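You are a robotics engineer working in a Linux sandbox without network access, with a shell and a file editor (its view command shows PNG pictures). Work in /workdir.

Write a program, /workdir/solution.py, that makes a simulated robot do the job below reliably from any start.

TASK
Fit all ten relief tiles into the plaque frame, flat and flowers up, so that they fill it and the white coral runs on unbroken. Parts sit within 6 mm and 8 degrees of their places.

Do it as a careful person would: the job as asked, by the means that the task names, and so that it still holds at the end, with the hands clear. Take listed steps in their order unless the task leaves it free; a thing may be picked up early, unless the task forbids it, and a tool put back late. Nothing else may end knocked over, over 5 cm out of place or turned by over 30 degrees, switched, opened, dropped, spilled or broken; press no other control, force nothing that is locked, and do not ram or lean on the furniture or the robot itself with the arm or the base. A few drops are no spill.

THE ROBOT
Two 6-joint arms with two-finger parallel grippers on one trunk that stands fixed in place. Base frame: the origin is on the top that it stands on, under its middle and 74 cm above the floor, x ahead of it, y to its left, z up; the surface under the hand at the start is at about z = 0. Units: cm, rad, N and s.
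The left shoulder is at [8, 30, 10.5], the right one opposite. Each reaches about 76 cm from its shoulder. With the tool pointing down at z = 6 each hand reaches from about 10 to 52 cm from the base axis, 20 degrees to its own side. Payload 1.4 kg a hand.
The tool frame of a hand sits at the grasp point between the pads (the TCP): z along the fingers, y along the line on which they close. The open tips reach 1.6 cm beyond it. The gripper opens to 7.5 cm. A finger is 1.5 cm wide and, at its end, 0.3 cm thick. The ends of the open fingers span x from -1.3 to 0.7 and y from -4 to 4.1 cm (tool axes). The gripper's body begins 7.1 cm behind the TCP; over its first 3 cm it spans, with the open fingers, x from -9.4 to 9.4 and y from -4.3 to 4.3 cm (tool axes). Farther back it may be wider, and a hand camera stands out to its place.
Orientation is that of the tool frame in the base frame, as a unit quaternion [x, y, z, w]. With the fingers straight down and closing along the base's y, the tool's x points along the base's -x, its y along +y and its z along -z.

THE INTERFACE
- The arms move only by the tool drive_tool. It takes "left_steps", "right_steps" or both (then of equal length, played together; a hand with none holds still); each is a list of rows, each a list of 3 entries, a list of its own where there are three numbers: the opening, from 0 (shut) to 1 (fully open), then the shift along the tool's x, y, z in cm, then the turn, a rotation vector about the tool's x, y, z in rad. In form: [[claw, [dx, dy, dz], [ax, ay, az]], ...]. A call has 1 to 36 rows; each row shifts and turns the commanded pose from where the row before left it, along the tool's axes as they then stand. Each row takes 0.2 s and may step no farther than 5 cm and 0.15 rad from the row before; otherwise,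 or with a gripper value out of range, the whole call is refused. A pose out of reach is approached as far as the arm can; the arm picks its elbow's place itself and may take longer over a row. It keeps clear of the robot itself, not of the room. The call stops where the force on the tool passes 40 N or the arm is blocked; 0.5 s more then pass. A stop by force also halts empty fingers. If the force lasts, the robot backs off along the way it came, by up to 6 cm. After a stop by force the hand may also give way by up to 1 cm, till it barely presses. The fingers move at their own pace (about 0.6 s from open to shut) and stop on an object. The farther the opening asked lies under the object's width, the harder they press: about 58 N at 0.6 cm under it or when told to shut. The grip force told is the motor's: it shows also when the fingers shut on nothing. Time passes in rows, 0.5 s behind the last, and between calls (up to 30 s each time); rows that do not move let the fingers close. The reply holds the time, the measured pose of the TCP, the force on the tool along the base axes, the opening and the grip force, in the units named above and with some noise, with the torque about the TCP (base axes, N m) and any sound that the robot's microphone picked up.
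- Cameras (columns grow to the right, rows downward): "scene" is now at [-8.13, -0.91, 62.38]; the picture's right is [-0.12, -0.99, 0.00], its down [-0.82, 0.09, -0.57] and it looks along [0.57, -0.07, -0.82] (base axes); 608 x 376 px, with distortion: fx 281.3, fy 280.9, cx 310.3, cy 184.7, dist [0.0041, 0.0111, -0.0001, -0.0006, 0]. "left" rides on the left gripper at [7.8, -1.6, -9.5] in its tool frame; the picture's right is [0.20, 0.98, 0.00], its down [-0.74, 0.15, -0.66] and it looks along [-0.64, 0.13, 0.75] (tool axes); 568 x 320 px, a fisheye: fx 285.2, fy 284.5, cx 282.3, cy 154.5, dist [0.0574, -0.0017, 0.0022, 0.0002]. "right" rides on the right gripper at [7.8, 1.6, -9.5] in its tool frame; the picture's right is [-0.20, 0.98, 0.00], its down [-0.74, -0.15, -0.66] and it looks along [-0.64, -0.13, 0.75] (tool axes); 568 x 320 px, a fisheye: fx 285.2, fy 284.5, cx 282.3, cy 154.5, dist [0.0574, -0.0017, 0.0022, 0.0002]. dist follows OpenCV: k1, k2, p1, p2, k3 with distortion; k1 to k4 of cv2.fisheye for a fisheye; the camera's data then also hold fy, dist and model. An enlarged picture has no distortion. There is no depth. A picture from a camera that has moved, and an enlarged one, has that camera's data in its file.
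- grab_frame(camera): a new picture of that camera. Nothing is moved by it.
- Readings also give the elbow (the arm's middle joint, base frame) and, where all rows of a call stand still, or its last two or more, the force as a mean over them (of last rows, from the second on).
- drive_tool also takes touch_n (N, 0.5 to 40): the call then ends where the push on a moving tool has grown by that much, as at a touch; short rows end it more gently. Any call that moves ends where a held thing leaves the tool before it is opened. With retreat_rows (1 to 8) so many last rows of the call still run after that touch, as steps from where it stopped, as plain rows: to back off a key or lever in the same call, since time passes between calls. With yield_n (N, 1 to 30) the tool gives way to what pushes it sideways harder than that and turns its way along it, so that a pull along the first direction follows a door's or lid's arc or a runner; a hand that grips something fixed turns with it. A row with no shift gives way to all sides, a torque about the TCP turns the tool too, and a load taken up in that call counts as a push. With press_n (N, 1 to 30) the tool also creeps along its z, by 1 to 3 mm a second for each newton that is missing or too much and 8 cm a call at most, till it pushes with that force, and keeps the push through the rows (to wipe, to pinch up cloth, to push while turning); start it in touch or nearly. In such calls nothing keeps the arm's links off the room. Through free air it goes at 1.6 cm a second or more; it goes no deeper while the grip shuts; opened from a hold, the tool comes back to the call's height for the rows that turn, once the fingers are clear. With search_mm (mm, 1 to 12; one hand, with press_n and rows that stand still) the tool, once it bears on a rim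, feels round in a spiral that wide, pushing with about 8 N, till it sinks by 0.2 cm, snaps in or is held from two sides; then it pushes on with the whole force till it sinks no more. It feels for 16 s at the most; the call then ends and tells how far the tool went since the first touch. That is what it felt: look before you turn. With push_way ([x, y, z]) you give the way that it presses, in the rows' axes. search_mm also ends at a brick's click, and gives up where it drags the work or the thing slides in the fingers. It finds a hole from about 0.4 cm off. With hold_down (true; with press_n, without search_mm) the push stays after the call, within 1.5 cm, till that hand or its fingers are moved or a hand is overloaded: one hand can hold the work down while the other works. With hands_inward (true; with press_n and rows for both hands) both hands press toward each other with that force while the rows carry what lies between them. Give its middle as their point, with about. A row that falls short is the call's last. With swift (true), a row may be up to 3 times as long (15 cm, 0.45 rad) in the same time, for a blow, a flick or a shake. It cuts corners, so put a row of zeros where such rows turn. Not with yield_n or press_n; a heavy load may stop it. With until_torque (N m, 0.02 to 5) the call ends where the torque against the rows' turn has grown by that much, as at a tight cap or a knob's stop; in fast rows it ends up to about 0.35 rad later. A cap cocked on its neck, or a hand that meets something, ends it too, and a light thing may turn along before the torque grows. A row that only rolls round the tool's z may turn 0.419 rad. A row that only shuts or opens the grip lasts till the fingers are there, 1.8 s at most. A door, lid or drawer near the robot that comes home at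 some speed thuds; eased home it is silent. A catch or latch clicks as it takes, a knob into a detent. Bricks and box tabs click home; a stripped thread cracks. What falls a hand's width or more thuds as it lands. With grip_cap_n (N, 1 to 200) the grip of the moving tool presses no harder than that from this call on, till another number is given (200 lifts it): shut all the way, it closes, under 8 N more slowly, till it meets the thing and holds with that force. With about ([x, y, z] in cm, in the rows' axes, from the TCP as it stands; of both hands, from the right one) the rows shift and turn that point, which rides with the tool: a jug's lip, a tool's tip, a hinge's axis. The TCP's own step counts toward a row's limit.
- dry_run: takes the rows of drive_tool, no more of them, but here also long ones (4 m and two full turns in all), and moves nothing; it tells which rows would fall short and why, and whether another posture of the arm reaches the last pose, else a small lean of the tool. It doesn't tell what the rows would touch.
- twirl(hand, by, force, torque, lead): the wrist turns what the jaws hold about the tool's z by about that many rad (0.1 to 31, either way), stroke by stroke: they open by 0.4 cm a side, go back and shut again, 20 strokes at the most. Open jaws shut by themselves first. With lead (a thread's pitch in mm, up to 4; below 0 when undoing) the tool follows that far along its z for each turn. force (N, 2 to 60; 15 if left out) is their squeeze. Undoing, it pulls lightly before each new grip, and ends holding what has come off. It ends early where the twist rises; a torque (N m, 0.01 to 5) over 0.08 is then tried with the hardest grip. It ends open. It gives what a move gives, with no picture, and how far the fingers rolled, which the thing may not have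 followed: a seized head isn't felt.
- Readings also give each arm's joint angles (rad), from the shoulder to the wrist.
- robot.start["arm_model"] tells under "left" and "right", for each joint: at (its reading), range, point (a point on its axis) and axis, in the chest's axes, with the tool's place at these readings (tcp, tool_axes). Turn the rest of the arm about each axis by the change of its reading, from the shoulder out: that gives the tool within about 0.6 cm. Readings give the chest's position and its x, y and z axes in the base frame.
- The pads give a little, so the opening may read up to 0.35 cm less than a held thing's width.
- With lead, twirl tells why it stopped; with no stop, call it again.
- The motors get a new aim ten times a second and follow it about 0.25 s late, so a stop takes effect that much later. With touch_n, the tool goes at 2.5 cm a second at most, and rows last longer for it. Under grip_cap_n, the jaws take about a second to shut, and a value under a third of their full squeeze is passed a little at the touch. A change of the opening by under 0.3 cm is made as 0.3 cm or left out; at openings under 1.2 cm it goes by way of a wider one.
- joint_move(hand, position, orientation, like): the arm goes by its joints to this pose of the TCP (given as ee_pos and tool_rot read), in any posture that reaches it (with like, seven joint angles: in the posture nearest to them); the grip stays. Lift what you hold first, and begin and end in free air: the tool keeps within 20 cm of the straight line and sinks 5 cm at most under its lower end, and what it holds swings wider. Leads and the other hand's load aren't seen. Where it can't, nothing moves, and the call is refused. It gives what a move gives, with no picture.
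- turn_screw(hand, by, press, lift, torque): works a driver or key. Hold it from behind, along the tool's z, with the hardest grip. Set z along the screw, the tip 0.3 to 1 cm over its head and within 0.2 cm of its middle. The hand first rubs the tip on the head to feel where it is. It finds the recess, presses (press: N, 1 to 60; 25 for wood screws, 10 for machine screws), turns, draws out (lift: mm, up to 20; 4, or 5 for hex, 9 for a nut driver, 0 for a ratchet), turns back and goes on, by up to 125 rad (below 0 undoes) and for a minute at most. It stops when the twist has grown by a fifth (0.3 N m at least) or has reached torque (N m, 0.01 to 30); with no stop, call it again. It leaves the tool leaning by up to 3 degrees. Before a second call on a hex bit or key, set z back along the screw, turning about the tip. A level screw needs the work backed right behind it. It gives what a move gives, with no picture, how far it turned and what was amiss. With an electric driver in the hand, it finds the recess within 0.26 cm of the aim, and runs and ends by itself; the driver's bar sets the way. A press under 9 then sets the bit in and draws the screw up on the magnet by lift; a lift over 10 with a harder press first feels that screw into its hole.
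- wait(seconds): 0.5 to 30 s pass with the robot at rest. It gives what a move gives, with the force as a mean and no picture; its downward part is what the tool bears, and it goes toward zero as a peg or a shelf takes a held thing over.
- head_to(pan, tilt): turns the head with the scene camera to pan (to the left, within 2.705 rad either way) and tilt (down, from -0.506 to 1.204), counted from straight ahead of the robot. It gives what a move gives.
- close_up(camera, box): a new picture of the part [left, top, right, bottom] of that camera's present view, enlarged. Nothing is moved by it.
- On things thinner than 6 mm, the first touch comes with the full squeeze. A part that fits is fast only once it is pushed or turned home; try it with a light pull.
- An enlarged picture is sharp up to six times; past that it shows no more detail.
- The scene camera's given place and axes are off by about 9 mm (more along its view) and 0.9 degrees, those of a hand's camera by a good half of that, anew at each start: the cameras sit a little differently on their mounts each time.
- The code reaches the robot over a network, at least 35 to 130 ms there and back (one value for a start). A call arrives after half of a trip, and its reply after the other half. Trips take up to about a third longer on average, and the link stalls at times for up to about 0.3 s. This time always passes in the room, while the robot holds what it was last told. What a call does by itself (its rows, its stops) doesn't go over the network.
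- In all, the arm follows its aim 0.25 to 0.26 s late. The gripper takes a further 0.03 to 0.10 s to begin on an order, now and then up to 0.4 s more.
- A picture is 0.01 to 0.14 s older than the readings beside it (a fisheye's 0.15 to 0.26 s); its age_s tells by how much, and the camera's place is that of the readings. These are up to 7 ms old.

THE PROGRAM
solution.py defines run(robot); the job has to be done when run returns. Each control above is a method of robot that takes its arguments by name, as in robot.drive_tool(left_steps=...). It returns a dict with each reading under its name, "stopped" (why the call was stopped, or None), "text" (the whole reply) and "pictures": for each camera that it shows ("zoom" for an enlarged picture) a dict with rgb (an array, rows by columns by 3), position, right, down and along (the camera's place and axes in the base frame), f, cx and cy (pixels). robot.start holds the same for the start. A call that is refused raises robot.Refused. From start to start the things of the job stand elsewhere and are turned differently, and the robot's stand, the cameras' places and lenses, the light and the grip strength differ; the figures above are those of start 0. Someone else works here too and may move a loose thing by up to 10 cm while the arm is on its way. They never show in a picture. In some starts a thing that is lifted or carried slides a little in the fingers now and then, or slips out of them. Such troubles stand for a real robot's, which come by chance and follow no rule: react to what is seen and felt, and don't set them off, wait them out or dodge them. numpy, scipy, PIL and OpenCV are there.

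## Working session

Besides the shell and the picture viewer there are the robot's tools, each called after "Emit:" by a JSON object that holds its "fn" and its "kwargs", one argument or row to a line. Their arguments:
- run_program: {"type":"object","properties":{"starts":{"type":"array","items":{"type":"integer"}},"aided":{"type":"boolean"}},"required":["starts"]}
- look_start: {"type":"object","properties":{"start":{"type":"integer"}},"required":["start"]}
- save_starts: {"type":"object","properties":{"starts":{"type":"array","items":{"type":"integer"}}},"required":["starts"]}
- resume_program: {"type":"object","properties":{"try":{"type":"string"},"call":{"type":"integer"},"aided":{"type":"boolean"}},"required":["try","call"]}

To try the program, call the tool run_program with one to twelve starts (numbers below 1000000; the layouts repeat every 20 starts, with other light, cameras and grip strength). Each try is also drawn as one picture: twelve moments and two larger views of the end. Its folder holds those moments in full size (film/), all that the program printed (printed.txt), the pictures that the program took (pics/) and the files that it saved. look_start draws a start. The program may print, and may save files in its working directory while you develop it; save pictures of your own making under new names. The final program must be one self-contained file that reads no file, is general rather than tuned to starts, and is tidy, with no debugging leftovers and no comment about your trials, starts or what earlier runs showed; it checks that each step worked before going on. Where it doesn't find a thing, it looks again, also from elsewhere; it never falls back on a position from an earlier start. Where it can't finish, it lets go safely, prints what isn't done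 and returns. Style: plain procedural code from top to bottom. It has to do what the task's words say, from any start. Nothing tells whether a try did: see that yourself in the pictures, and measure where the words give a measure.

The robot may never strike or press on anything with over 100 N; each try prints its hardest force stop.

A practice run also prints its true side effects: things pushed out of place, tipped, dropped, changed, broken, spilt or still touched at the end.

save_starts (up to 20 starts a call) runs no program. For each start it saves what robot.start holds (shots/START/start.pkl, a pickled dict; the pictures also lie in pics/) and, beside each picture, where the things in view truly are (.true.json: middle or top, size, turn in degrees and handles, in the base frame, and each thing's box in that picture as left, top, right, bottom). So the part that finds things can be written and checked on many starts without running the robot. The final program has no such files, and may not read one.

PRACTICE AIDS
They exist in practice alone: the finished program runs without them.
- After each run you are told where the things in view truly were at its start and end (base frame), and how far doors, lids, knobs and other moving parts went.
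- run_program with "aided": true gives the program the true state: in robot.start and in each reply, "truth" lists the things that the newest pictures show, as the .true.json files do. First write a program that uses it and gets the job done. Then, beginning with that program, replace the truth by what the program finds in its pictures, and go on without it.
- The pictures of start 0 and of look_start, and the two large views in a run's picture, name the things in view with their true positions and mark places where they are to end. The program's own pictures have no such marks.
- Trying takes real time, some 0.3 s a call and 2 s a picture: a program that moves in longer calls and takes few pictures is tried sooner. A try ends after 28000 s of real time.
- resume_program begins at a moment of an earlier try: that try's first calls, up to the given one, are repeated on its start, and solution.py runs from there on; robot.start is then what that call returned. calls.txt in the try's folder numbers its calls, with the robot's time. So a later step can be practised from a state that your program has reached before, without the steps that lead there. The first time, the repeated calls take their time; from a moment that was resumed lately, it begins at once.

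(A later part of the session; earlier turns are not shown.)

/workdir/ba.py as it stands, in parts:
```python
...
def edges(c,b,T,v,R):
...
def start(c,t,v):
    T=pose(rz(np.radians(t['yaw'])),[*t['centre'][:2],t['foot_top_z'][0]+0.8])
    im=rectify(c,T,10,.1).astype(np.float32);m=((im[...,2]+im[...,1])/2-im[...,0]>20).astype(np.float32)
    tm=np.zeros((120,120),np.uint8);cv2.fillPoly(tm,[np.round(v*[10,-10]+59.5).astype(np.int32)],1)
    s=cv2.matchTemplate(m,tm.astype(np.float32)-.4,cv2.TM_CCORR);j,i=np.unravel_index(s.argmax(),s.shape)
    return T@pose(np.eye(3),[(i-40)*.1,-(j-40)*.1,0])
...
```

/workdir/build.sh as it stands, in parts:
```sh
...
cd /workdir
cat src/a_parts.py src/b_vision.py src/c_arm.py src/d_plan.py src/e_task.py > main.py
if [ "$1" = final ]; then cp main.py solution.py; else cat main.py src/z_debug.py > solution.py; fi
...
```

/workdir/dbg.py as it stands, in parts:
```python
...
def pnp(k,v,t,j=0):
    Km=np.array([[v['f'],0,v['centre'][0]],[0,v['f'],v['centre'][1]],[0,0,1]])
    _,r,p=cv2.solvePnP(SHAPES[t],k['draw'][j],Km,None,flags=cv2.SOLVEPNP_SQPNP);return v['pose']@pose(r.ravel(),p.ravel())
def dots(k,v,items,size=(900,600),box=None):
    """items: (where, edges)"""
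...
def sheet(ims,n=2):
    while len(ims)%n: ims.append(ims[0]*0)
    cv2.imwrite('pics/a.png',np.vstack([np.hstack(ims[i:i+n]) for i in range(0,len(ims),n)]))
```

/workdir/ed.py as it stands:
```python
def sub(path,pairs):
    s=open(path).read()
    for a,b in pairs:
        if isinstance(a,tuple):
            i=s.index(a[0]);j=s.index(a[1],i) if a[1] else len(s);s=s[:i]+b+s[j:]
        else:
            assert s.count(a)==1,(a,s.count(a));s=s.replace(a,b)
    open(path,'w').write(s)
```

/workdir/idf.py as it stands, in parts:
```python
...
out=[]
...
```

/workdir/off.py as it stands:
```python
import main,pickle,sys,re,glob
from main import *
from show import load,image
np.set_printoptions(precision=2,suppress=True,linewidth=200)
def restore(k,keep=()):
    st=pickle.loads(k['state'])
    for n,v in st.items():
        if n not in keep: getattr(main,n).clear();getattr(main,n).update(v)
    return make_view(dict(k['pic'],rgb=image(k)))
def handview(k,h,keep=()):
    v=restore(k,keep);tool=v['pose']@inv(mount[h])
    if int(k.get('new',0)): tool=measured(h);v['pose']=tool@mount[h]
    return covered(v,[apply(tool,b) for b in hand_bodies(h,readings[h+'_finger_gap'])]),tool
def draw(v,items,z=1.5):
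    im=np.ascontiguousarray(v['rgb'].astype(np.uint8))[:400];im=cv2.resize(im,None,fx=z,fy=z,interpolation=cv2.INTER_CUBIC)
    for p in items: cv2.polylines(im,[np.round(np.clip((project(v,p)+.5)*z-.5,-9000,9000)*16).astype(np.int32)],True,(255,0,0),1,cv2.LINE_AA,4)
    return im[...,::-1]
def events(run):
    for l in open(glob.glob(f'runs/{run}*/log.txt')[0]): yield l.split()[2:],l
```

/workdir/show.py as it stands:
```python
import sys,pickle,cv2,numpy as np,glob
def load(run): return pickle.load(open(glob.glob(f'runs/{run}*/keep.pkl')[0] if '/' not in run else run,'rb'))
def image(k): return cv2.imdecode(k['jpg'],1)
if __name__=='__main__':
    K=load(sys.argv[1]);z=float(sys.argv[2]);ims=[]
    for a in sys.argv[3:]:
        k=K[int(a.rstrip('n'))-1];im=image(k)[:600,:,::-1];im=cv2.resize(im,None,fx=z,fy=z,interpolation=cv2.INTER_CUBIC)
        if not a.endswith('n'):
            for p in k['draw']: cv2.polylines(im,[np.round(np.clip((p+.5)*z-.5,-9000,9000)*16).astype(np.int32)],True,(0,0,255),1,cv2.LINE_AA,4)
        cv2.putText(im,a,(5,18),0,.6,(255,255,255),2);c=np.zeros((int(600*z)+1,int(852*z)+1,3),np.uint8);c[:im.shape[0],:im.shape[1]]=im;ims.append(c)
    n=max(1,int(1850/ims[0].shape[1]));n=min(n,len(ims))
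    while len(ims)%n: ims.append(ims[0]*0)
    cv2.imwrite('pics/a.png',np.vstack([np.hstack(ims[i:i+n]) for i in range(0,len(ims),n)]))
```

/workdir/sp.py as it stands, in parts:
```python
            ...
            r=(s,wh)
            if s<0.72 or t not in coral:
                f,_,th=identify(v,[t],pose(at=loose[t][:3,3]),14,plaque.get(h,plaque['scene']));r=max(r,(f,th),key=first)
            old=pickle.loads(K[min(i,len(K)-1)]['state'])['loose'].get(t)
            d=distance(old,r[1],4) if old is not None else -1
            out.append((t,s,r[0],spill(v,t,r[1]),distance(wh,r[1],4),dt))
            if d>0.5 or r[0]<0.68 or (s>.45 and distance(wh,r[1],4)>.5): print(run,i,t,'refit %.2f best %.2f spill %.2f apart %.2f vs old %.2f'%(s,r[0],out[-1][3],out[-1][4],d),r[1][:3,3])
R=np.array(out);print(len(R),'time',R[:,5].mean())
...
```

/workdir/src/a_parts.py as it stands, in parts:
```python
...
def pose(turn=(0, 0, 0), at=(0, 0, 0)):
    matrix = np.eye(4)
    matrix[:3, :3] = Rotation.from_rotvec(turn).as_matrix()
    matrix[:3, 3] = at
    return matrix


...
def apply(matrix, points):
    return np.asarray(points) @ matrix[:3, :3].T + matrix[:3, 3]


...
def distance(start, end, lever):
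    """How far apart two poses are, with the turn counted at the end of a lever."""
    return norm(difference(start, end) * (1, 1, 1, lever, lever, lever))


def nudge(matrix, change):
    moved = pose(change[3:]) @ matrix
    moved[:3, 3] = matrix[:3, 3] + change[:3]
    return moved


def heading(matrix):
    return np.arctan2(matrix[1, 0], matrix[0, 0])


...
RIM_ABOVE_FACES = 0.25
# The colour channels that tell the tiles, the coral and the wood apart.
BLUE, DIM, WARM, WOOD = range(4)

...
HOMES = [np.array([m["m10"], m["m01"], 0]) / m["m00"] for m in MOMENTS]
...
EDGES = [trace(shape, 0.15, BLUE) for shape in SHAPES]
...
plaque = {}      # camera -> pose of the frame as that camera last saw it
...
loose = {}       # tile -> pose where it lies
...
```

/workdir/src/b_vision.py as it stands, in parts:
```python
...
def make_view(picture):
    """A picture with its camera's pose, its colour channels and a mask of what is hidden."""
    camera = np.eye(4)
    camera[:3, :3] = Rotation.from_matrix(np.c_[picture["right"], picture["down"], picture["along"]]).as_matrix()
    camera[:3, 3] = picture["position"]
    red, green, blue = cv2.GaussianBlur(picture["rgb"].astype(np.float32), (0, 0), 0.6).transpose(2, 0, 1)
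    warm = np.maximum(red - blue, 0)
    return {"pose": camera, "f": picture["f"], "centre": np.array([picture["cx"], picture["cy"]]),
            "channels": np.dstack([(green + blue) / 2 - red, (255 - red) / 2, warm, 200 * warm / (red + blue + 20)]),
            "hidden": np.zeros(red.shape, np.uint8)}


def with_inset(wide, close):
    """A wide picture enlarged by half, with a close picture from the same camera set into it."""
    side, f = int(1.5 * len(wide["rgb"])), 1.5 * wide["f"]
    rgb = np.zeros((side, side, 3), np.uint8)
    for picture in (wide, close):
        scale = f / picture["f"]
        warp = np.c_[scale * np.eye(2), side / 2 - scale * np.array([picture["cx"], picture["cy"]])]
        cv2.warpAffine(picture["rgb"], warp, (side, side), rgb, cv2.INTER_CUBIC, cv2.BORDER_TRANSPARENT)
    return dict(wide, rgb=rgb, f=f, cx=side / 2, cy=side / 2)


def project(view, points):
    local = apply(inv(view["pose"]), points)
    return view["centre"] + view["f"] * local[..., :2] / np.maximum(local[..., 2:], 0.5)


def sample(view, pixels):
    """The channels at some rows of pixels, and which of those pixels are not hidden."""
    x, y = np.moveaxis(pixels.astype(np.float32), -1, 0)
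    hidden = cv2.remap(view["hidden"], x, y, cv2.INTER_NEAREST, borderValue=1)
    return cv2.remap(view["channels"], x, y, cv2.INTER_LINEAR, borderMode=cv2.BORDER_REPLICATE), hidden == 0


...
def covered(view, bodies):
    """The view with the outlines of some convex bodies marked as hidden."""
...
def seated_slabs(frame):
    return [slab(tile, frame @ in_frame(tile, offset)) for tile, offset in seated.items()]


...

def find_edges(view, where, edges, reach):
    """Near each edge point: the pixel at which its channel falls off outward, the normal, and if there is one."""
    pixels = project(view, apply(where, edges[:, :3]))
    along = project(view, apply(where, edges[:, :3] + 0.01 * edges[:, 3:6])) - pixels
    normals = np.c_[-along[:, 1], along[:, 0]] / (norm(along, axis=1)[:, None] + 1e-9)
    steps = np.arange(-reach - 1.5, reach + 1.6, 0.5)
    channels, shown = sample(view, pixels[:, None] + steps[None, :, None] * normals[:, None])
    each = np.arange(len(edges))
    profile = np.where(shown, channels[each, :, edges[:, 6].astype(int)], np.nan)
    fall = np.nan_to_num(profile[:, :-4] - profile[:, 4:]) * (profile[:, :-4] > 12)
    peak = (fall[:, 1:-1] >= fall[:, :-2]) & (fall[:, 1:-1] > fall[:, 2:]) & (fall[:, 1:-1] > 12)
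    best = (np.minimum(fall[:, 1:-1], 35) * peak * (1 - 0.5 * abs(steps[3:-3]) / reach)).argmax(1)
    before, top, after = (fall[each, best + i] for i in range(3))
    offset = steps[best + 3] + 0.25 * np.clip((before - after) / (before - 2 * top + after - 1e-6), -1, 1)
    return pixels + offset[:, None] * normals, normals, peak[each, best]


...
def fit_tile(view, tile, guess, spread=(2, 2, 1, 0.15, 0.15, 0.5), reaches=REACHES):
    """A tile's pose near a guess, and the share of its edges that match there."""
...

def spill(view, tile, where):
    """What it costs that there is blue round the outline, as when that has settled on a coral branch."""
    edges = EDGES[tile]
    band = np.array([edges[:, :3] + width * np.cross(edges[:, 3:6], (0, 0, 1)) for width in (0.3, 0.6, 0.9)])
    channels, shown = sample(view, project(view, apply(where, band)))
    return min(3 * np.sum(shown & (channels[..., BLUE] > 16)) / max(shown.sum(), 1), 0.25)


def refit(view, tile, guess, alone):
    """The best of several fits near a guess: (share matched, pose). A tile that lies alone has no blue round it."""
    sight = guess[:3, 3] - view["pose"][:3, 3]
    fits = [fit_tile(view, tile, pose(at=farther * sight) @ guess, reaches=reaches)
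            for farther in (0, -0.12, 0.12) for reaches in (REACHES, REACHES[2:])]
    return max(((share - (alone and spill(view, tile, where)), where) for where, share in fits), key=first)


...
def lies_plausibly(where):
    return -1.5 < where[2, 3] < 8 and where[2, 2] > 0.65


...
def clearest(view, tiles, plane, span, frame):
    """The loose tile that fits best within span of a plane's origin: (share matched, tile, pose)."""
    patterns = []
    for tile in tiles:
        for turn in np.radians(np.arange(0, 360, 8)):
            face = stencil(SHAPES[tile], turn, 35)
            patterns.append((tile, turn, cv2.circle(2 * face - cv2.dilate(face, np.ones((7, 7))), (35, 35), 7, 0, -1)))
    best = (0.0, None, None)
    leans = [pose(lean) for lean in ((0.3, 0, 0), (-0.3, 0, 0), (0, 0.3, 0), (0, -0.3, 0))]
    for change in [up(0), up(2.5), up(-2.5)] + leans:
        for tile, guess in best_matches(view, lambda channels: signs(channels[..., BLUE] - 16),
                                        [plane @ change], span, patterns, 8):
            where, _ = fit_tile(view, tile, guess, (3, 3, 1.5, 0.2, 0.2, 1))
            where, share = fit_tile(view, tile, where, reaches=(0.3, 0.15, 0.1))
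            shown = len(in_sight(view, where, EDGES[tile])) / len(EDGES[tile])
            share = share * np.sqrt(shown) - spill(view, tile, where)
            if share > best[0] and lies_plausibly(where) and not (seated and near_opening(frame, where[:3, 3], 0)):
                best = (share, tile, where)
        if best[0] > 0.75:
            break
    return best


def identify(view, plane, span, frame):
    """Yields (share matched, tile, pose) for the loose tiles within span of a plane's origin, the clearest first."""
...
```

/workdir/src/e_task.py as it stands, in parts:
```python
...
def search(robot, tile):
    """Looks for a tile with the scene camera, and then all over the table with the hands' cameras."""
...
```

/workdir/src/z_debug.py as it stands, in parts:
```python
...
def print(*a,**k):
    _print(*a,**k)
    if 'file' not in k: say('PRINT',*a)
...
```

View /workdir/pics/a.png

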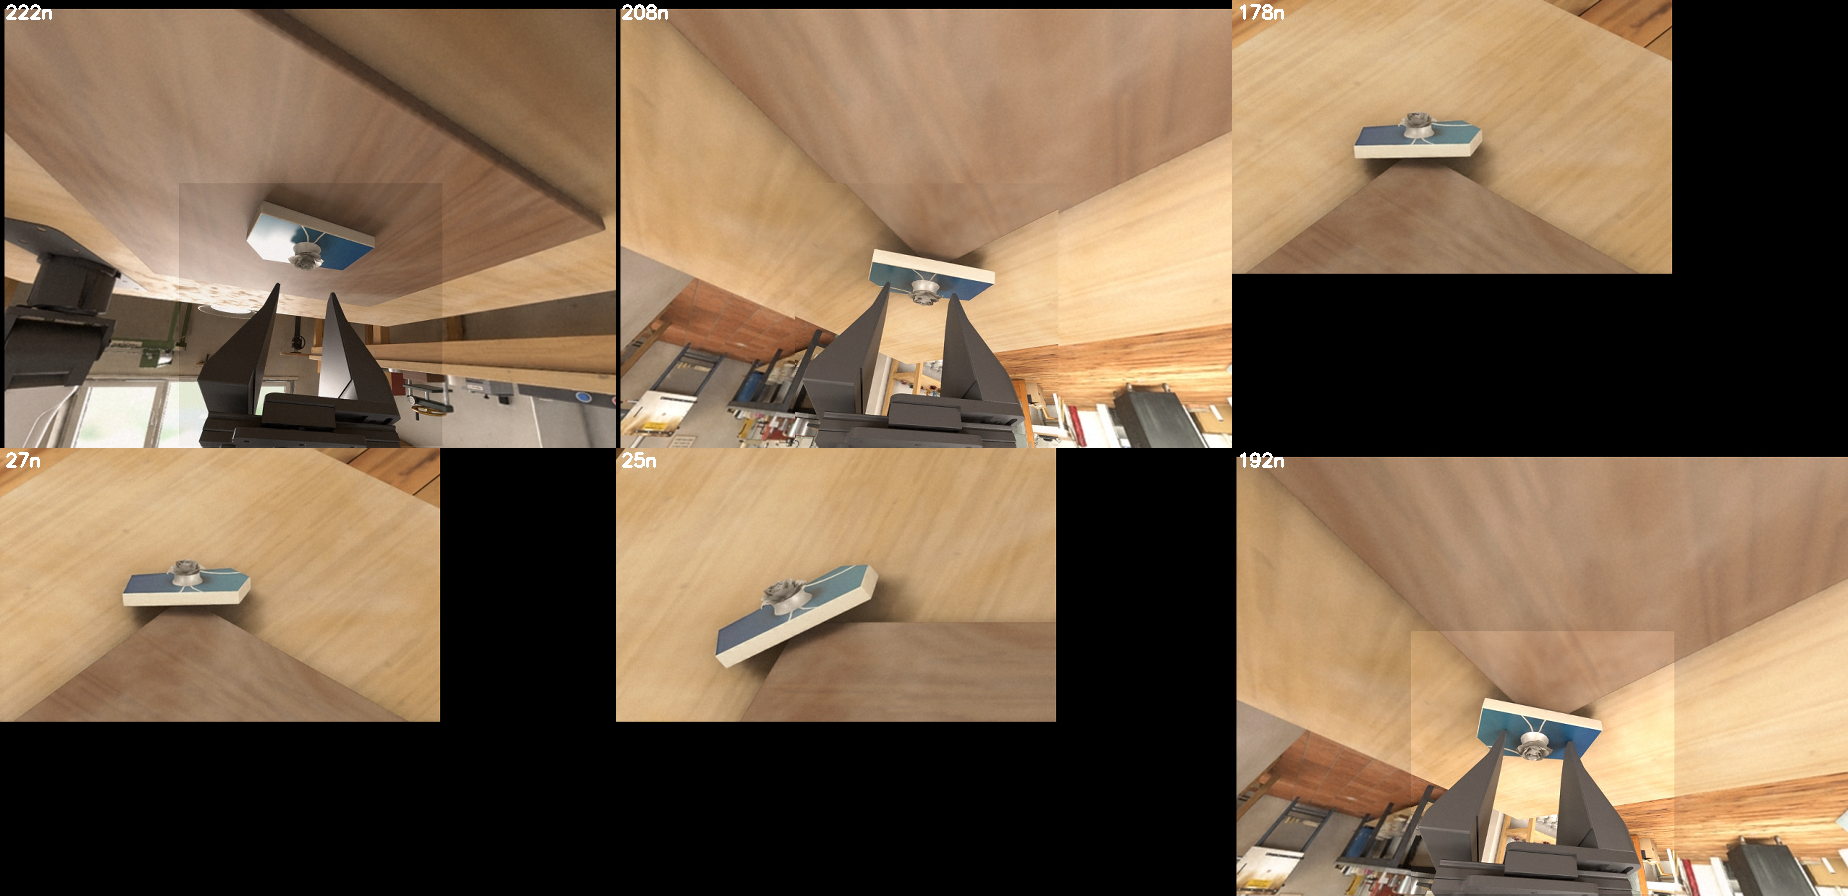

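```bash
cd /workdir && cat > /tmp/e.py <<'EOF'
from ed import sub
sub('src/b_vision.py',[
(('def find_edges','    steps = np.arange(-reach'),'''def edge_pixels(view, where, edges):
    """Where a body's edge points are in the picture, and their outward normals there."""
    pixels = project(view, apply(where, edges[:, :3]))
    along = project(view, apply(where, edges[:, :3] + 0.01 * edges[:, 3:6])) - pixels
    return pixels, np.c_[-along[:, 1], along[:, 0]] / (norm(along, axis=1)[:, None] + 1e-9)


def find_edges(view, where, edges, reach):
    """Near each edge point: the pixel at which its channel falls off outward, the normal, and if there is one."""
    pixels, normals = edge_pixels(view, where, edges)
'''),
(('''    edges = EDGES[tile]
    band''','    return min(3'),'''    pixels, normals = edge_pixels(view, where, EDGES[tile])
    channels, shown = sample(view, np.array([pixels + width * normals for width in (5, 10, 15)]))
'''),
])
EOF
python3 /tmp/e.py; ./build.sh; cat > /tmp/sp.patch <<'EOF'
EOF
python3 - <<'EOF'
s=open('/workdir/sp.py').read()
s=s.replace("f,_,th=identify(v,[t],pose(at=loose[t][:3,3]),14,plaque.get(h,plaque['scene']));r=max(r,(f,th),key=first)","f,_,th=next((x for x in identify(v,pose(at=loose[t][:3,3]),14,plaque.get(h,plaque['scene'])) if x[1]==t),(0,0,None));r=max(r,(f,th),key=first)").replace("s<0.72 or t not in coral","s<0.7")
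s=s.replace("if d>0.5 or r[0]<0.68 or (s>.45 and distance(wh,r[1],4)>.5)","if r[0]<0.66 or out[-1][3]>.05")
open('/workdir/sp.py','w').write(s)
EOF
(python3 idf.py 016_start11 010_start2 010_start4 > o1.txt 2>&1 &  python3 sp.py 016_start11 010_start2 016_start6 > o2.txt 2>&1; wait); cat o1.txt o2.txt | cut -c1-200 | head -50
```

```text
016_start11 209 hand old 5 0.65 d 3.8 [(0.78, 5, [23.0, -11.2, 2.6])] 0.2s
016_start11 210 hand old 5 0.63 d 2.7 [(0.75, 5, [23.2, -11.2, 2.5])] 0.2s
010_start2 27 scene old 6 0.5 d 0.2 [(0.47, 6, [45.5, 59.7, 2.5])] 6.5s
010_start2 60 hand old 5 0.74 d -1.0 [(0.8, 6, [17.3, -6.3, 5.4])] 2.6s
010_start2 178 scene old 3 0.66 d -1.0 [] 1.9s
010_start2 202 scene old 2 0.46 d -1.0 [] 1.9s
010_start2 222 hand old 3 0.54 d -1.0 [(0.58, 0, [33.4, -16.1, -1.1])] 1.6s
010_start4 14 scene old 6 0.97 d 0.0 [(0.97, 6, [15.7, -22.1, 1.3]), (0.75, 5, [18.0, -12.8, 1.5])] 6.1s
010_start4 22 scene old 5 0.69 d 3.0 [(0.5, 5, [17.2, -12.1, 3.1])] 5.7s
010_start4 53 hand old 5 0.82 d 11.2 [(0.63, 5, [16.7, -13.2, 1.6])] 1.5s
010_start4 54 hand old 5 0.5 d -1.0 [(0.94, 6, [13.9, -20.6, 2.7]), (0.47, 8, [15.3, -10.9, 1.2])] 2.2s
0 41 [0.5  0.63 0.91] [0.   0.68 0.9 ] 0.4286280085400837
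1 34 [0.46 0.71 0.9 ] [0.   0.57 0.9 ] 3.4113322987275967
Traceback (most recent call last):
  File "/workdir/sp.py", line 20, in <module>
    d=distance(old,r[1],4) if old is not None else -1
      ~~~~~~~~^^^^^^^^^^^^
  File "/workdir/main.py", line 53, in distance
    return norm(difference(start, end) * (1, 1, 1, lever, lever, lever))
                ~~~~~~~~~~^^^^^^^^^^^^
  File "/workdir/main.py", line 47, in difference
    turn = Rotation.from_matrix(end[:3, :3] @ start[:3, :3].T).as_rotvec()
                                ~~~^^^^^^^^
TypeError: 'NoneType' object is not subscriptable
```

```bash
cd /workdir && cat > /tmp/m.py <<'EOF'
from dbg import *
rows=[]
for run in ['016_start6','016_start11','016_start12','016_start13','010_start1','010_start2','010_start4']:
    K=load(run);per={}
    for w,l in events(run):
        if w and w[0] in('sight','identify'):
            if w[0]=='sight': t=int(w[1]);i=int(w[2][1:]);s=float(w[4].split('/')[0])
            else:
                m=re.search(r'\] ([\d.]+) (\w+)',l);s=float(m[1]);i=int(w[1][1:])
                if m[2]=='None' or i>22: continue
                t=int(m[2])
            k=K[i-1]
            if s<.72 or not k['draw']: continue
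            im=cv2.GaussianBlur(image(k).astype(np.float32),(0,0),.6);m=np.zeros(im.shape[:2],np.uint8);cv2.fillPoly(m,[np.round(k['draw'][0 if w[0]=='identify' else -1]).astype(np.int32)],1)
            r,g,b=im[m>0].T;ok=(g+b)/2-r>16
            if ok.sum()<50: continue
            rows.append((t,w[0]=='sight',np.median(((g-b)/(g+b+20))[ok])*100,np.median(((g-r)/(b-r+1e-3))[ok])))
R=np.array(rows)
for t in np.argsort([h[1] for h in HOMES]):
    for c in (0,1):
        m=(R[:,0]==t)&(R[:,1]==c);print(t,'y %.1f'%HOMES[t][1],'hand' if c else 'scene',m.sum(),np.percentile(R[m,2],[0,10,50,90,100]).round(0),np.percentile(R[m,3],[0,10,50,90,100]))
EOF
python3 /tmp/m.py
```

```text
5 y -6.3 scene 6 [-13. -13. -12. -10. -10.] [0.56 0.56 0.58 0.6  0.6 ]
5 y -6.3 hand 22 [-14. -14. -12. -11.   2.] [0.57 0.57 0.59 0.6  1.15]
0 y -5.2 scene 6 [-11. -11. -10.  -7.  -4.] [0.52 0.54 0.58 0.61 0.62]
0 y -5.2 hand 26 [-16. -14. -12.  -9.  -5.] [0.56 0.57 0.58 0.65 0.77]
3 y -4.1 scene 6 [-8. -8. -8. -7. -7.] [0.58 0.62 0.67 0.69 0.69]
3 y -4.1 hand 71 [-14. -12.  -7.  -4.   2.] [0.54 0.6  0.69 0.74 1.11]
7 y -3.5 scene 7 [-9. -8. -7. -6. -6.] [0.67 0.67 0.69 0.73 0.74]
7 y -3.5 hand 42 [-11. -11.  -9.  -6.  -6.] [0.6  0.64 0.65 0.73 0.75]
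2 y -1.1 scene 6 [-7. -6. -6. -5. -5.] [0.72 0.72 0.74 0.77 0.78]
2 y -1.1 hand 32 [-12.  -9.  -6.  -5.  -2.] [0.59 0.7  0.74 0.76 0.88]
9 y 3.0 scene 7 [-2. -1. -0.  1.  1.] [0.9  0.92 0.98 1.07 1.07]
9 y 3.0 hand 38 [-12.  -3.  -1.   0.   1.] [0.56 0.85 0.92 1.03 1.09]
4 y 3.4 scene 7 [-2. -1.  0.  1.  1.] [0.9  0.93 1.02 1.04 1.05]
4 y 3.4 hand 42 [-3. -2.  0.  1.  2.] [0.86 0.88 1.   1.06 1.1 ]
6 y 4.6 scene 7 [-1. -0.  1.  2.  3.] [0.97 1.   1.07 1.17 1.2 ]
6 y 4.6 hand 30 [-1. -0.  1.  2.  2.] [0.95 0.98 1.07 1.16 1.19]
1 y 5.1 scene 10 [-1. -0.  0.  2.  2.] [0.95 0.99 1.01 1.11 1.16]
1 y 5.1 hand 24 [-1. -1.  0.  0.  1.] [0.94 0.96 1.   1.03 1.06]
8 y 6.3 scene 7 [0. 1. 2. 3. 3.] [1.02 1.06 1.11 1.21 1.23]
8 y 6.3 hand 48 [-1. -0.  2.  3.  3.] [0.97 1.   1.14 1.19 1.2 ]
```

```bash
cd /workdir && cat > /tmp/e.py <<'EOF'
from ed import sub
sub('src/a_parts.py',[
('''# The colour channels that tell the tiles, the coral and the wood apart.
BLUE, DIM, WARM, WOOD = range(4)''','''# The colour channels that tell the tiles, the coral and the wood apart, and turquoise from deep blue.
BLUE, DIM, WARM, WOOD, TURQUOISE = range(5)'''),
])
sub('src/b_vision.py',[
(('    return {"pose": camera','\n\ndef with_inset'),'''    channels = np.dstack([(green + blue) / 2 - red, (255 - red) / 2, warm, 200 * warm / (red + blue + 20),
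                          (green - red) / np.maximum(blue - red, 5)])
    return {"pose": camera, "f": picture["f"], "centre": np.array([picture["cx"], picture["cy"]]),
            "channels": channels, "hidden": np.zeros(red.shape, np.uint8)}
'''),
(('def spill(','def refit('),'''def doubt(view, tile, where):
    """What speaks against a tile lying alone at that pose: blue round its outline, or a face of the wrong shade."""
    pixels, normals = edge_pixels(view, where, EDGES[tile])
    channels, shown = sample(view, np.array([pixels + width * normals for width in (-6, 5, 10, 15)]))
    blue = shown & (channels[..., BLUE] > 16)
    # The glaze goes from deep blue at the foot of the picture to turquoise at its top.
    shade = channels[0, :, TURQUOISE] - (0.83 + 0.045 * (HOMES[tile][1] + EDGES[tile][:, 1]))
    wrong_shade = max(abs(np.median(shade[blue[0]])) - 0.17, 0) if blue[0].any() else 1
    return wrong_shade + min(3 * blue[1:].sum() / max(shown[1:].sum(), 1), 0.25)


'''),
('(alone and spill(view','(alone and doubt(view'),
('- spill(view','- doubt(view'),
])
EOF
python3 /tmp/e.py; ./build.sh; sed -i 's/spill(v,t,r\[1\])/doubt(v,t,r[1])/; s/            old=pickle/            if r[1] is None: print(run,i,t,"none",s);continue\n            old=pickle/' sp.py
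(python3 idf.py 016_start11 010_start2 010_start4 016_start6 > o1.txt 2>&1 &  python3 sp.py 016_start11 010_start2 016_start6 016_start13 010_start4 > o2.txt 2>&1; wait); cat o1.txt o2.txt | cut -c1-200 | head -50
cat > /tmp/m.py <<'EOF'
from off import *
import json
R=[]
for s in range(20):
    st=pickle.load(open(f'shots/{s}/start.pkl','rb'));p=st['pictures']['scene'];v=make_view(p)
    T=json.load(open(glob.glob(f'shots/{s}/**/*scene.true.json',recursive=True)[0]))
    T=T if isinstance(T,list) else T.get('things',T)
    T=[t for t in T if t.get('name')=='relief tile']
    if s==0: print(T[0])
    if len(T)<10: continue
    row=[]
    for t in T:
        l,tp,r,b=map(int,t['box']);c=v['channels'][max(tp,0):b,max(l,0):r];m=c[...,BLUE]>16
        row.append(np.median(c[m][:,TURQUOISE]) if m.sum()>5 else np.nan)
    R.append(row)
R=np.array(R);print(len(R));print(np.nanpercentile(R-(0.83+0.045*np.array(HOMES)[:,1]),[0,50,100],axis=0))
EOF
python3 /tmp/m.py
```

```text
016_start11 209 hand old 5 0.65 d 3.8 [(0.78, 5, [23.0, -11.2, 2.6])] 0.3s
016_start11 210 hand old 5 0.63 d 2.7 [(0.75, 5, [23.2, -11.2, 2.5])] 0.3s
010_start2 27 scene old 6 0.5 d 2.4 [(0.46, 6, [46.8, 61.6, 1.2])] 6.4s
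010_start2 178 scene old 3 0.66 d -1.0 [] 1.8s
010_start2 202 scene old 2 0.46 d -1.0 [] 1.7s
010_start2 222 hand old 3 0.54 d -1.0 [(0.58, 0, [33.4, -16.1, -1.1])] 1.5s
010_start4 14 scene old 6 0.97 d 0.0 [(0.97, 6, [15.7, -22.1, 1.3]), (0.75, 5, [18.0, -12.8, 1.5])] 5.8s
010_start4 22 scene old 5 0.69 d 3.0 [(0.5, 5, [17.2, -12.1, 3.1])] 6.0s
010_start4 53 hand old 5 0.82 d 11.2 [(0.63, 5, [16.7, -13.2, 1.6])] 1.7s
010_start4 54 hand old 5 0.5 d -1.0 [(0.94, 6, [13.9, -20.6, 2.7])] 1.5s
0 56 [0.5  0.7  0.92] [0.   0.75 0.9 ] 0.35987394196646555
1 44 [0.46 0.75 0.91] [0.   0.74 0.91] 3.385680301622911
010_start2 222 3 refit 0.56 best 0.56 spill 0.00 apart 0.00 vs old 0.02 [ 29.82 -11.89   2.05]
010_start4 53 5 refit 0.10 best 0.63 spill 0.00 apart 1.72 vs old 11.26 [ 16.66 -13.21   1.57]
010_start4 54 5 none -0.4203756889218937
376 time 0.04751575563816314
0 [0.8  0.82 0.87] spill [0. 0. 0.]
1 [0.9  0.91 0.95] spill [0. 0. 0.]
2 [0.82 0.84 0.9 ] spill [0. 0. 0.]
3 [0.56 0.81 0.92] spill [0. 0. 0.]
4 [0.8  0.84 0.89] spill [0. 0. 0.]
5 [0.63 0.69 0.74] spill [0. 0. 0.]
6 [0.81 0.86 0.91] spill [0. 0. 0.]
7 [0.7  0.78 0.86] spill [0. 0. 0.]
8 [0.72 0.86 0.95] spill [0. 0. 0.]
9 [0.76 0.82 0.87] spill [0. 0. 0.]
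{'name': 'relief tile', 'centre': [20.4, 34.6, 2.4], 'size': [7.3, 7.4, 2.7], 'yaw': -155.0, 'tilt': 0, 'foot_top_z': [1.0, 3.7], 'box': [126, 241, 159, 267]}Traceback (most recent call last):
  File "/tmp/m.py", line 13, in <module>
    l,tp,r,b=map(int,t['box']);c=v['channels'][max(tp,0):b,max(l,0):r];m=c[...,BLUE]>16
                     ~^^^^^^^
KeyError: 'box'
```

```bash
cd /workdir && sed -i "s/if len(T)<10: continue/if len(T)<10 or any('box' not in t for t in T): print('skip',s);continue/" /tmp/m.py && python3 /tmp/m.py | tail -8; cat > /tmp/m2.py <<'EOF'
from dbg import *
K=load('010_start2');k=K[177];v=restore(k)
Km=pnp(k,v,3);print(Km[:3,3],np.degrees(np.arccos(Km[2,2])))
w,s=fit_tile(v,3,Km);print(s,doubt(v,3,w),w[:3,3],np.degrees(np.arccos(w[2,2])),lies_plausibly(w))
rng=np.random.default_rng(0);R=[]
for n in range(100):
    g=nudge(pose((0,0,heading(Km)),(49.5,59.5,1.7)),rng.normal(0,(1,1,1,.2,.2,.15)));s,w=refit(v,3,g,True);R.append((s,w))
s,w=max(R,key=first);print(s,w[:3,3],np.degrees(np.arccos(w[2,2])))
sheet([dots(k,v,[(Km,EDGES[3])]),dots(k,v,[(w,EDGES[3])])])
EOF
python3 /tmp/m2.py
```

```text
skip 10
skip 15
skip 16
skip 17
12
[[-0.12 -0.05 -0.05 -0.11 -0.02  0.02 -0.16  0.   -0.05 -0.02]
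 [ 0.02  0.14  0.04  0.09  0.23  0.08  0.1   0.08  0.24  0.19]
 [ 0.28  0.38  0.11  0.24  0.74  0.24  0.25  0.19  0.57  0.46]]
[46.   60.48  1.86] 21.949460163347837
0.6251028854429419 0.0 [46.   60.49  1.85] 21.87874891536647 True
0.34189044746809444 [55.66 67.79 -6.61] 15.133186476287214
```

```bash
cd /workdir && cat > /tmp/m.py <<'EOF'
from off import *
import json
R=[]
for s in range(20):
    st=pickle.load(open(f'shots/{s}/start.pkl','rb'))
    for cam in ('scene','left','right'):
        p=st['pictures'][cam];im=cv2.GaussianBlur(p['rgb'].astype(np.float32),(0,0),.6)
        r,g,b=im.transpose(2,0,1);B=(g+b)/2-r
        T=json.load(open(glob.glob(f'shots/{s}/**/*scene.true.json',recursive=True)[0]))
        T=[t for t in T if t.get('name')=='relief tile']
        if len(T)<10: continue
        Tc=[t for t in json.load(open(glob.glob(f'shots/{s}/**/*{cam}.true.json',recursive=True)[0])) if t.get('name')=='relief tile' and 'box' in t]
        for t in Tc:
            i=[u['centre'] for u in T].index(t['centre'])
            l,tp,rr,bb=map(int,t['box']);sl=np.s_[max(tp,0):bb,max(l,0):rr];m=B[sl]>16
            if m.sum()<15: continue
            m=B[sl]>np.percentile(B[sl][m],50)
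            R.append((s,cam!='scene',i,np.median(((g-b)/(g+b+20))[sl][m])*100,np.median(((g-r)/np.maximum(b-r,5))[sl][m]),m.sum()))
R=np.array(R)
for t in np.argsort([h[1] for h in HOMES]):
    for c in (0,1):
        m=(R[:,2]==t)&(R[:,1]==c)
        if m.any(): print(t,'y %.1f'%HOMES[t][1],'hand' if c else 'scene',m.sum(),np.percentile(R[m,3],[0,10,50,90,100]).round(0),np.percentile(R[m,4],[0,10,50,90,100]))
EOF
python3 /tmp/m.py
```

```text
Traceback (most recent call last):
  File "/tmp/m.py", line 10, in <module>
    T=[t for t in T if t.get('name')=='relief tile']
                       ^^^^^
AttributeError: 'str' object has no attribute 'get'
```

```bash
cd /workdir && sed -i "s/recursive=True)\[0\]))/recursive=True)[0]))['things']/g" /tmp/m.py && python3 /tmp/m.py
```

```text
5 y -6.3 scene 20 [-12. -12. -10.  -7.  -4.] [0.56 0.57 0.6  0.66 0.77]
5 y -6.3 hand 13 [-13. -10.  -5.   1.   2.] [0.54 0.62 0.79 1.09 1.12]
0 y -5.2 scene 17 [-13. -12.  -8.  -4.  -2.] [0.47 0.52 0.58 0.71 0.74]
0 y -5.2 hand 15 [-14. -13.  -9.  -6.  -4.] [0.53 0.54 0.67 0.75 0.79]
3 y -4.1 scene 15 [-11. -10.  -6.  -4.  -2.] [0.52 0.56 0.72 0.81 0.85]
3 y -4.1 hand 20 [-16. -13.  -7.  -3.  -1.] [0.51 0.57 0.72 0.8  0.86]
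7 y -3.5 scene 20 [-8. -7. -5. -3. -2.] [0.7  0.71 0.74 0.85 0.87]
7 y -3.5 hand 20 [-8. -6. -5. -1.  2.] [0.71 0.76 0.79 0.93 1.17]
2 y -1.1 scene 20 [-7. -7. -6. -4. -3.] [0.69 0.7  0.73 0.82 0.83]
2 y -1.1 hand 20 [-8. -7. -5. -3.  0.] [0.67 0.68 0.77 0.85 1.01]
9 y 3.0 scene 20 [-2. -1.  1.  3.  4.] [0.9  0.92 1.07 1.29 1.37]
9 y 3.0 hand 23 [-7. -4. -1.  1.  3.] [0.72 0.79 0.94 1.09 1.27]
4 y 3.4 scene 20 [-1. -1.  1.  4.  5.] [0.91 0.95 1.07 1.34 1.55]
4 y 3.4 hand 18 [-4. -2.  0.  3.  6.] [0.81 0.91 1.03 1.29 1.56]
6 y 4.6 scene 16 [-3. -2.  1.  3.  3.] [0.85 0.87 1.06 1.21 1.23]
6 y 4.6 hand 10 [-6. -3. -1.  1.  3.] [0.74 0.84 0.93 1.1  1.21]
1 y 5.1 scene 20 [-2. -1.  1.  3.  4.] [0.92 0.95 1.03 1.25 1.33]
1 y 5.1 hand 20 [-8. -7. -4.  0.  3.] [0.69 0.7  0.8  1.01 1.18]
8 y 6.3 scene 20 [0. 1. 3. 4. 5.] [1.02 1.05 1.22 1.37 1.59]
8 y 6.3 hand 35 [-16.  -6.   2.   3.   6.] [0.5  0.74 1.11 1.28 1.6 ]
```

```bash
cd /workdir && cat > /tmp/e.py <<'EOF'
from ed import sub
sub('src/b_vision.py',[
('(green - red) / np.maximum(blue - red, 5)])','100 * (green - blue) / (green + blue + 20)])'),
('''channels[0, :, TURQUOISE] - (0.83 + 0.045 * (HOMES[tile][1] + EDGES[tile][:, 1]))''','''channels[0, :, TURQUOISE] - (HOMES[tile][1] + EDGES[tile][:, 1] - 3.5)'''),
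('max(abs(np.median(shade[blue[0]])) - 0.17, 0) if','0.06 * max(abs(np.median(shade[blue[0]])) - 5, 0) if'),
])
EOF
python3 /tmp/e.py; ./build.sh; grep -n "p178\|p27 " runs/010_start2/log.txt | cut -c1-140; cat > /tmp/m2.py <<'EOF'
from dbg import *
K=load('010_start2');k=K[177];v=restore(k);print(sorted(seated))
l=[l for w,l in events('010_start2') if w[:2]==['identify','p178']][0];p=np.array(re.findall(r'\[([^\]]*)\]',l)[0].split(),float)
ft=main.fit_tile;log=[]
def g(*a,**k):
    r=ft(*a,**k);log.append((r[1],a[1],r[0]));return r
main.fit_tile=g
for vv in (v,covered(v,seated_slabs(plaque['scene']))):
    log.clear();print(clearest(vv,[3],pose(at=(*p,1.3)),6,plaque['scene'])[:2],vv['hidden'].mean())
    for s,t,w in sorted(log,key=first)[-4:]: print(s,t,w[:3,3],np.degrees(np.arccos(w[2,2])),doubt(v,t,w))
EOF
python3 /tmp/m2.py
```

```text
26:  74.0 c51   identify p27 [48.06 59.25] 0.50 6 [  45.64   59.84    2.42   20.25 -132.98]
401: 577.6 c539   identify p178 [48.14 59.07] 0.66 3 [  46.     60.48    1.86   21.95 -142.56]
[1, 4, 5, 6, 7, 8]
(np.float64(0.6412645053322428), 3) 0.0
0.6328494099709403 3 [46.61 61.06  1.25] 21.462192341283572 0.0
0.6348083791777022 3 [46.65 61.1   1.21] 21.29564269028851 0.0
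0.6377774152114299 3 [45.99 60.48  1.86] 21.990530389093845 0.0
0.6412645053322428 3 [46.02 60.51  1.82] 21.86985553935066 0.0
(np.float64(0.6412645053322428), 3) 0.0
0.6328494099709403 3 [46.61 61.06  1.25] 21.462192341283572 0.0
0.6348083791777022 3 [46.65 61.1   1.21] 21.29564269028851 0.0
0.6377774152114299 3 [45.99 60.48  1.86] 21.990530389093845 0.0
0.6412645053322428 3 [46.02 60.51  1.82] 21.86985553935066 0.0
```

```bash
cd /workdir && ls && wc -l src/*.py && cat build.sh
```

```text
an.py
ba.py
ba2.py
ba3.py
body.py
build.sh
crop.py
dbg.py
ed.py
exp.py
fing.py
fr.py
idf.py
kin.py
lag.py
lib0.py
log.txt
main.py
mkexp.py
o1.txt
o2.txt
off.py
order.py
outl.py
pics
pl.py
po.py
proto.py
rect.py
rp.py
rp2.py
runs
sh1.py
shape0.pkl
shape1.pkl
shots
show.py
solution.py
sp.py
sq.py
src
src_v1
src_v2
src_v3
start0
t.py
t1.py
t2.py
t3.py
t4.py
t5.py
t6.py
v0.py
vis0.py
x_drop.py
  200 src/a_parts.py
  465 src/b_vision.py
  201 src/c_arm.py
   64 src/d_plan.py
  381 src/e_task.py
   77 src/z_debug.py
 1388 total
#!/bin/sh
cd /workdir
cat src/a_parts.py src/b_vision.py src/c_arm.py src/d_plan.py src/e_task.py > main.py
if [ "$1" = final ]; then cp main.py solution.py; else cat main.py src/z_debug.py > solution.py; fi
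python3 -c "import main"
```

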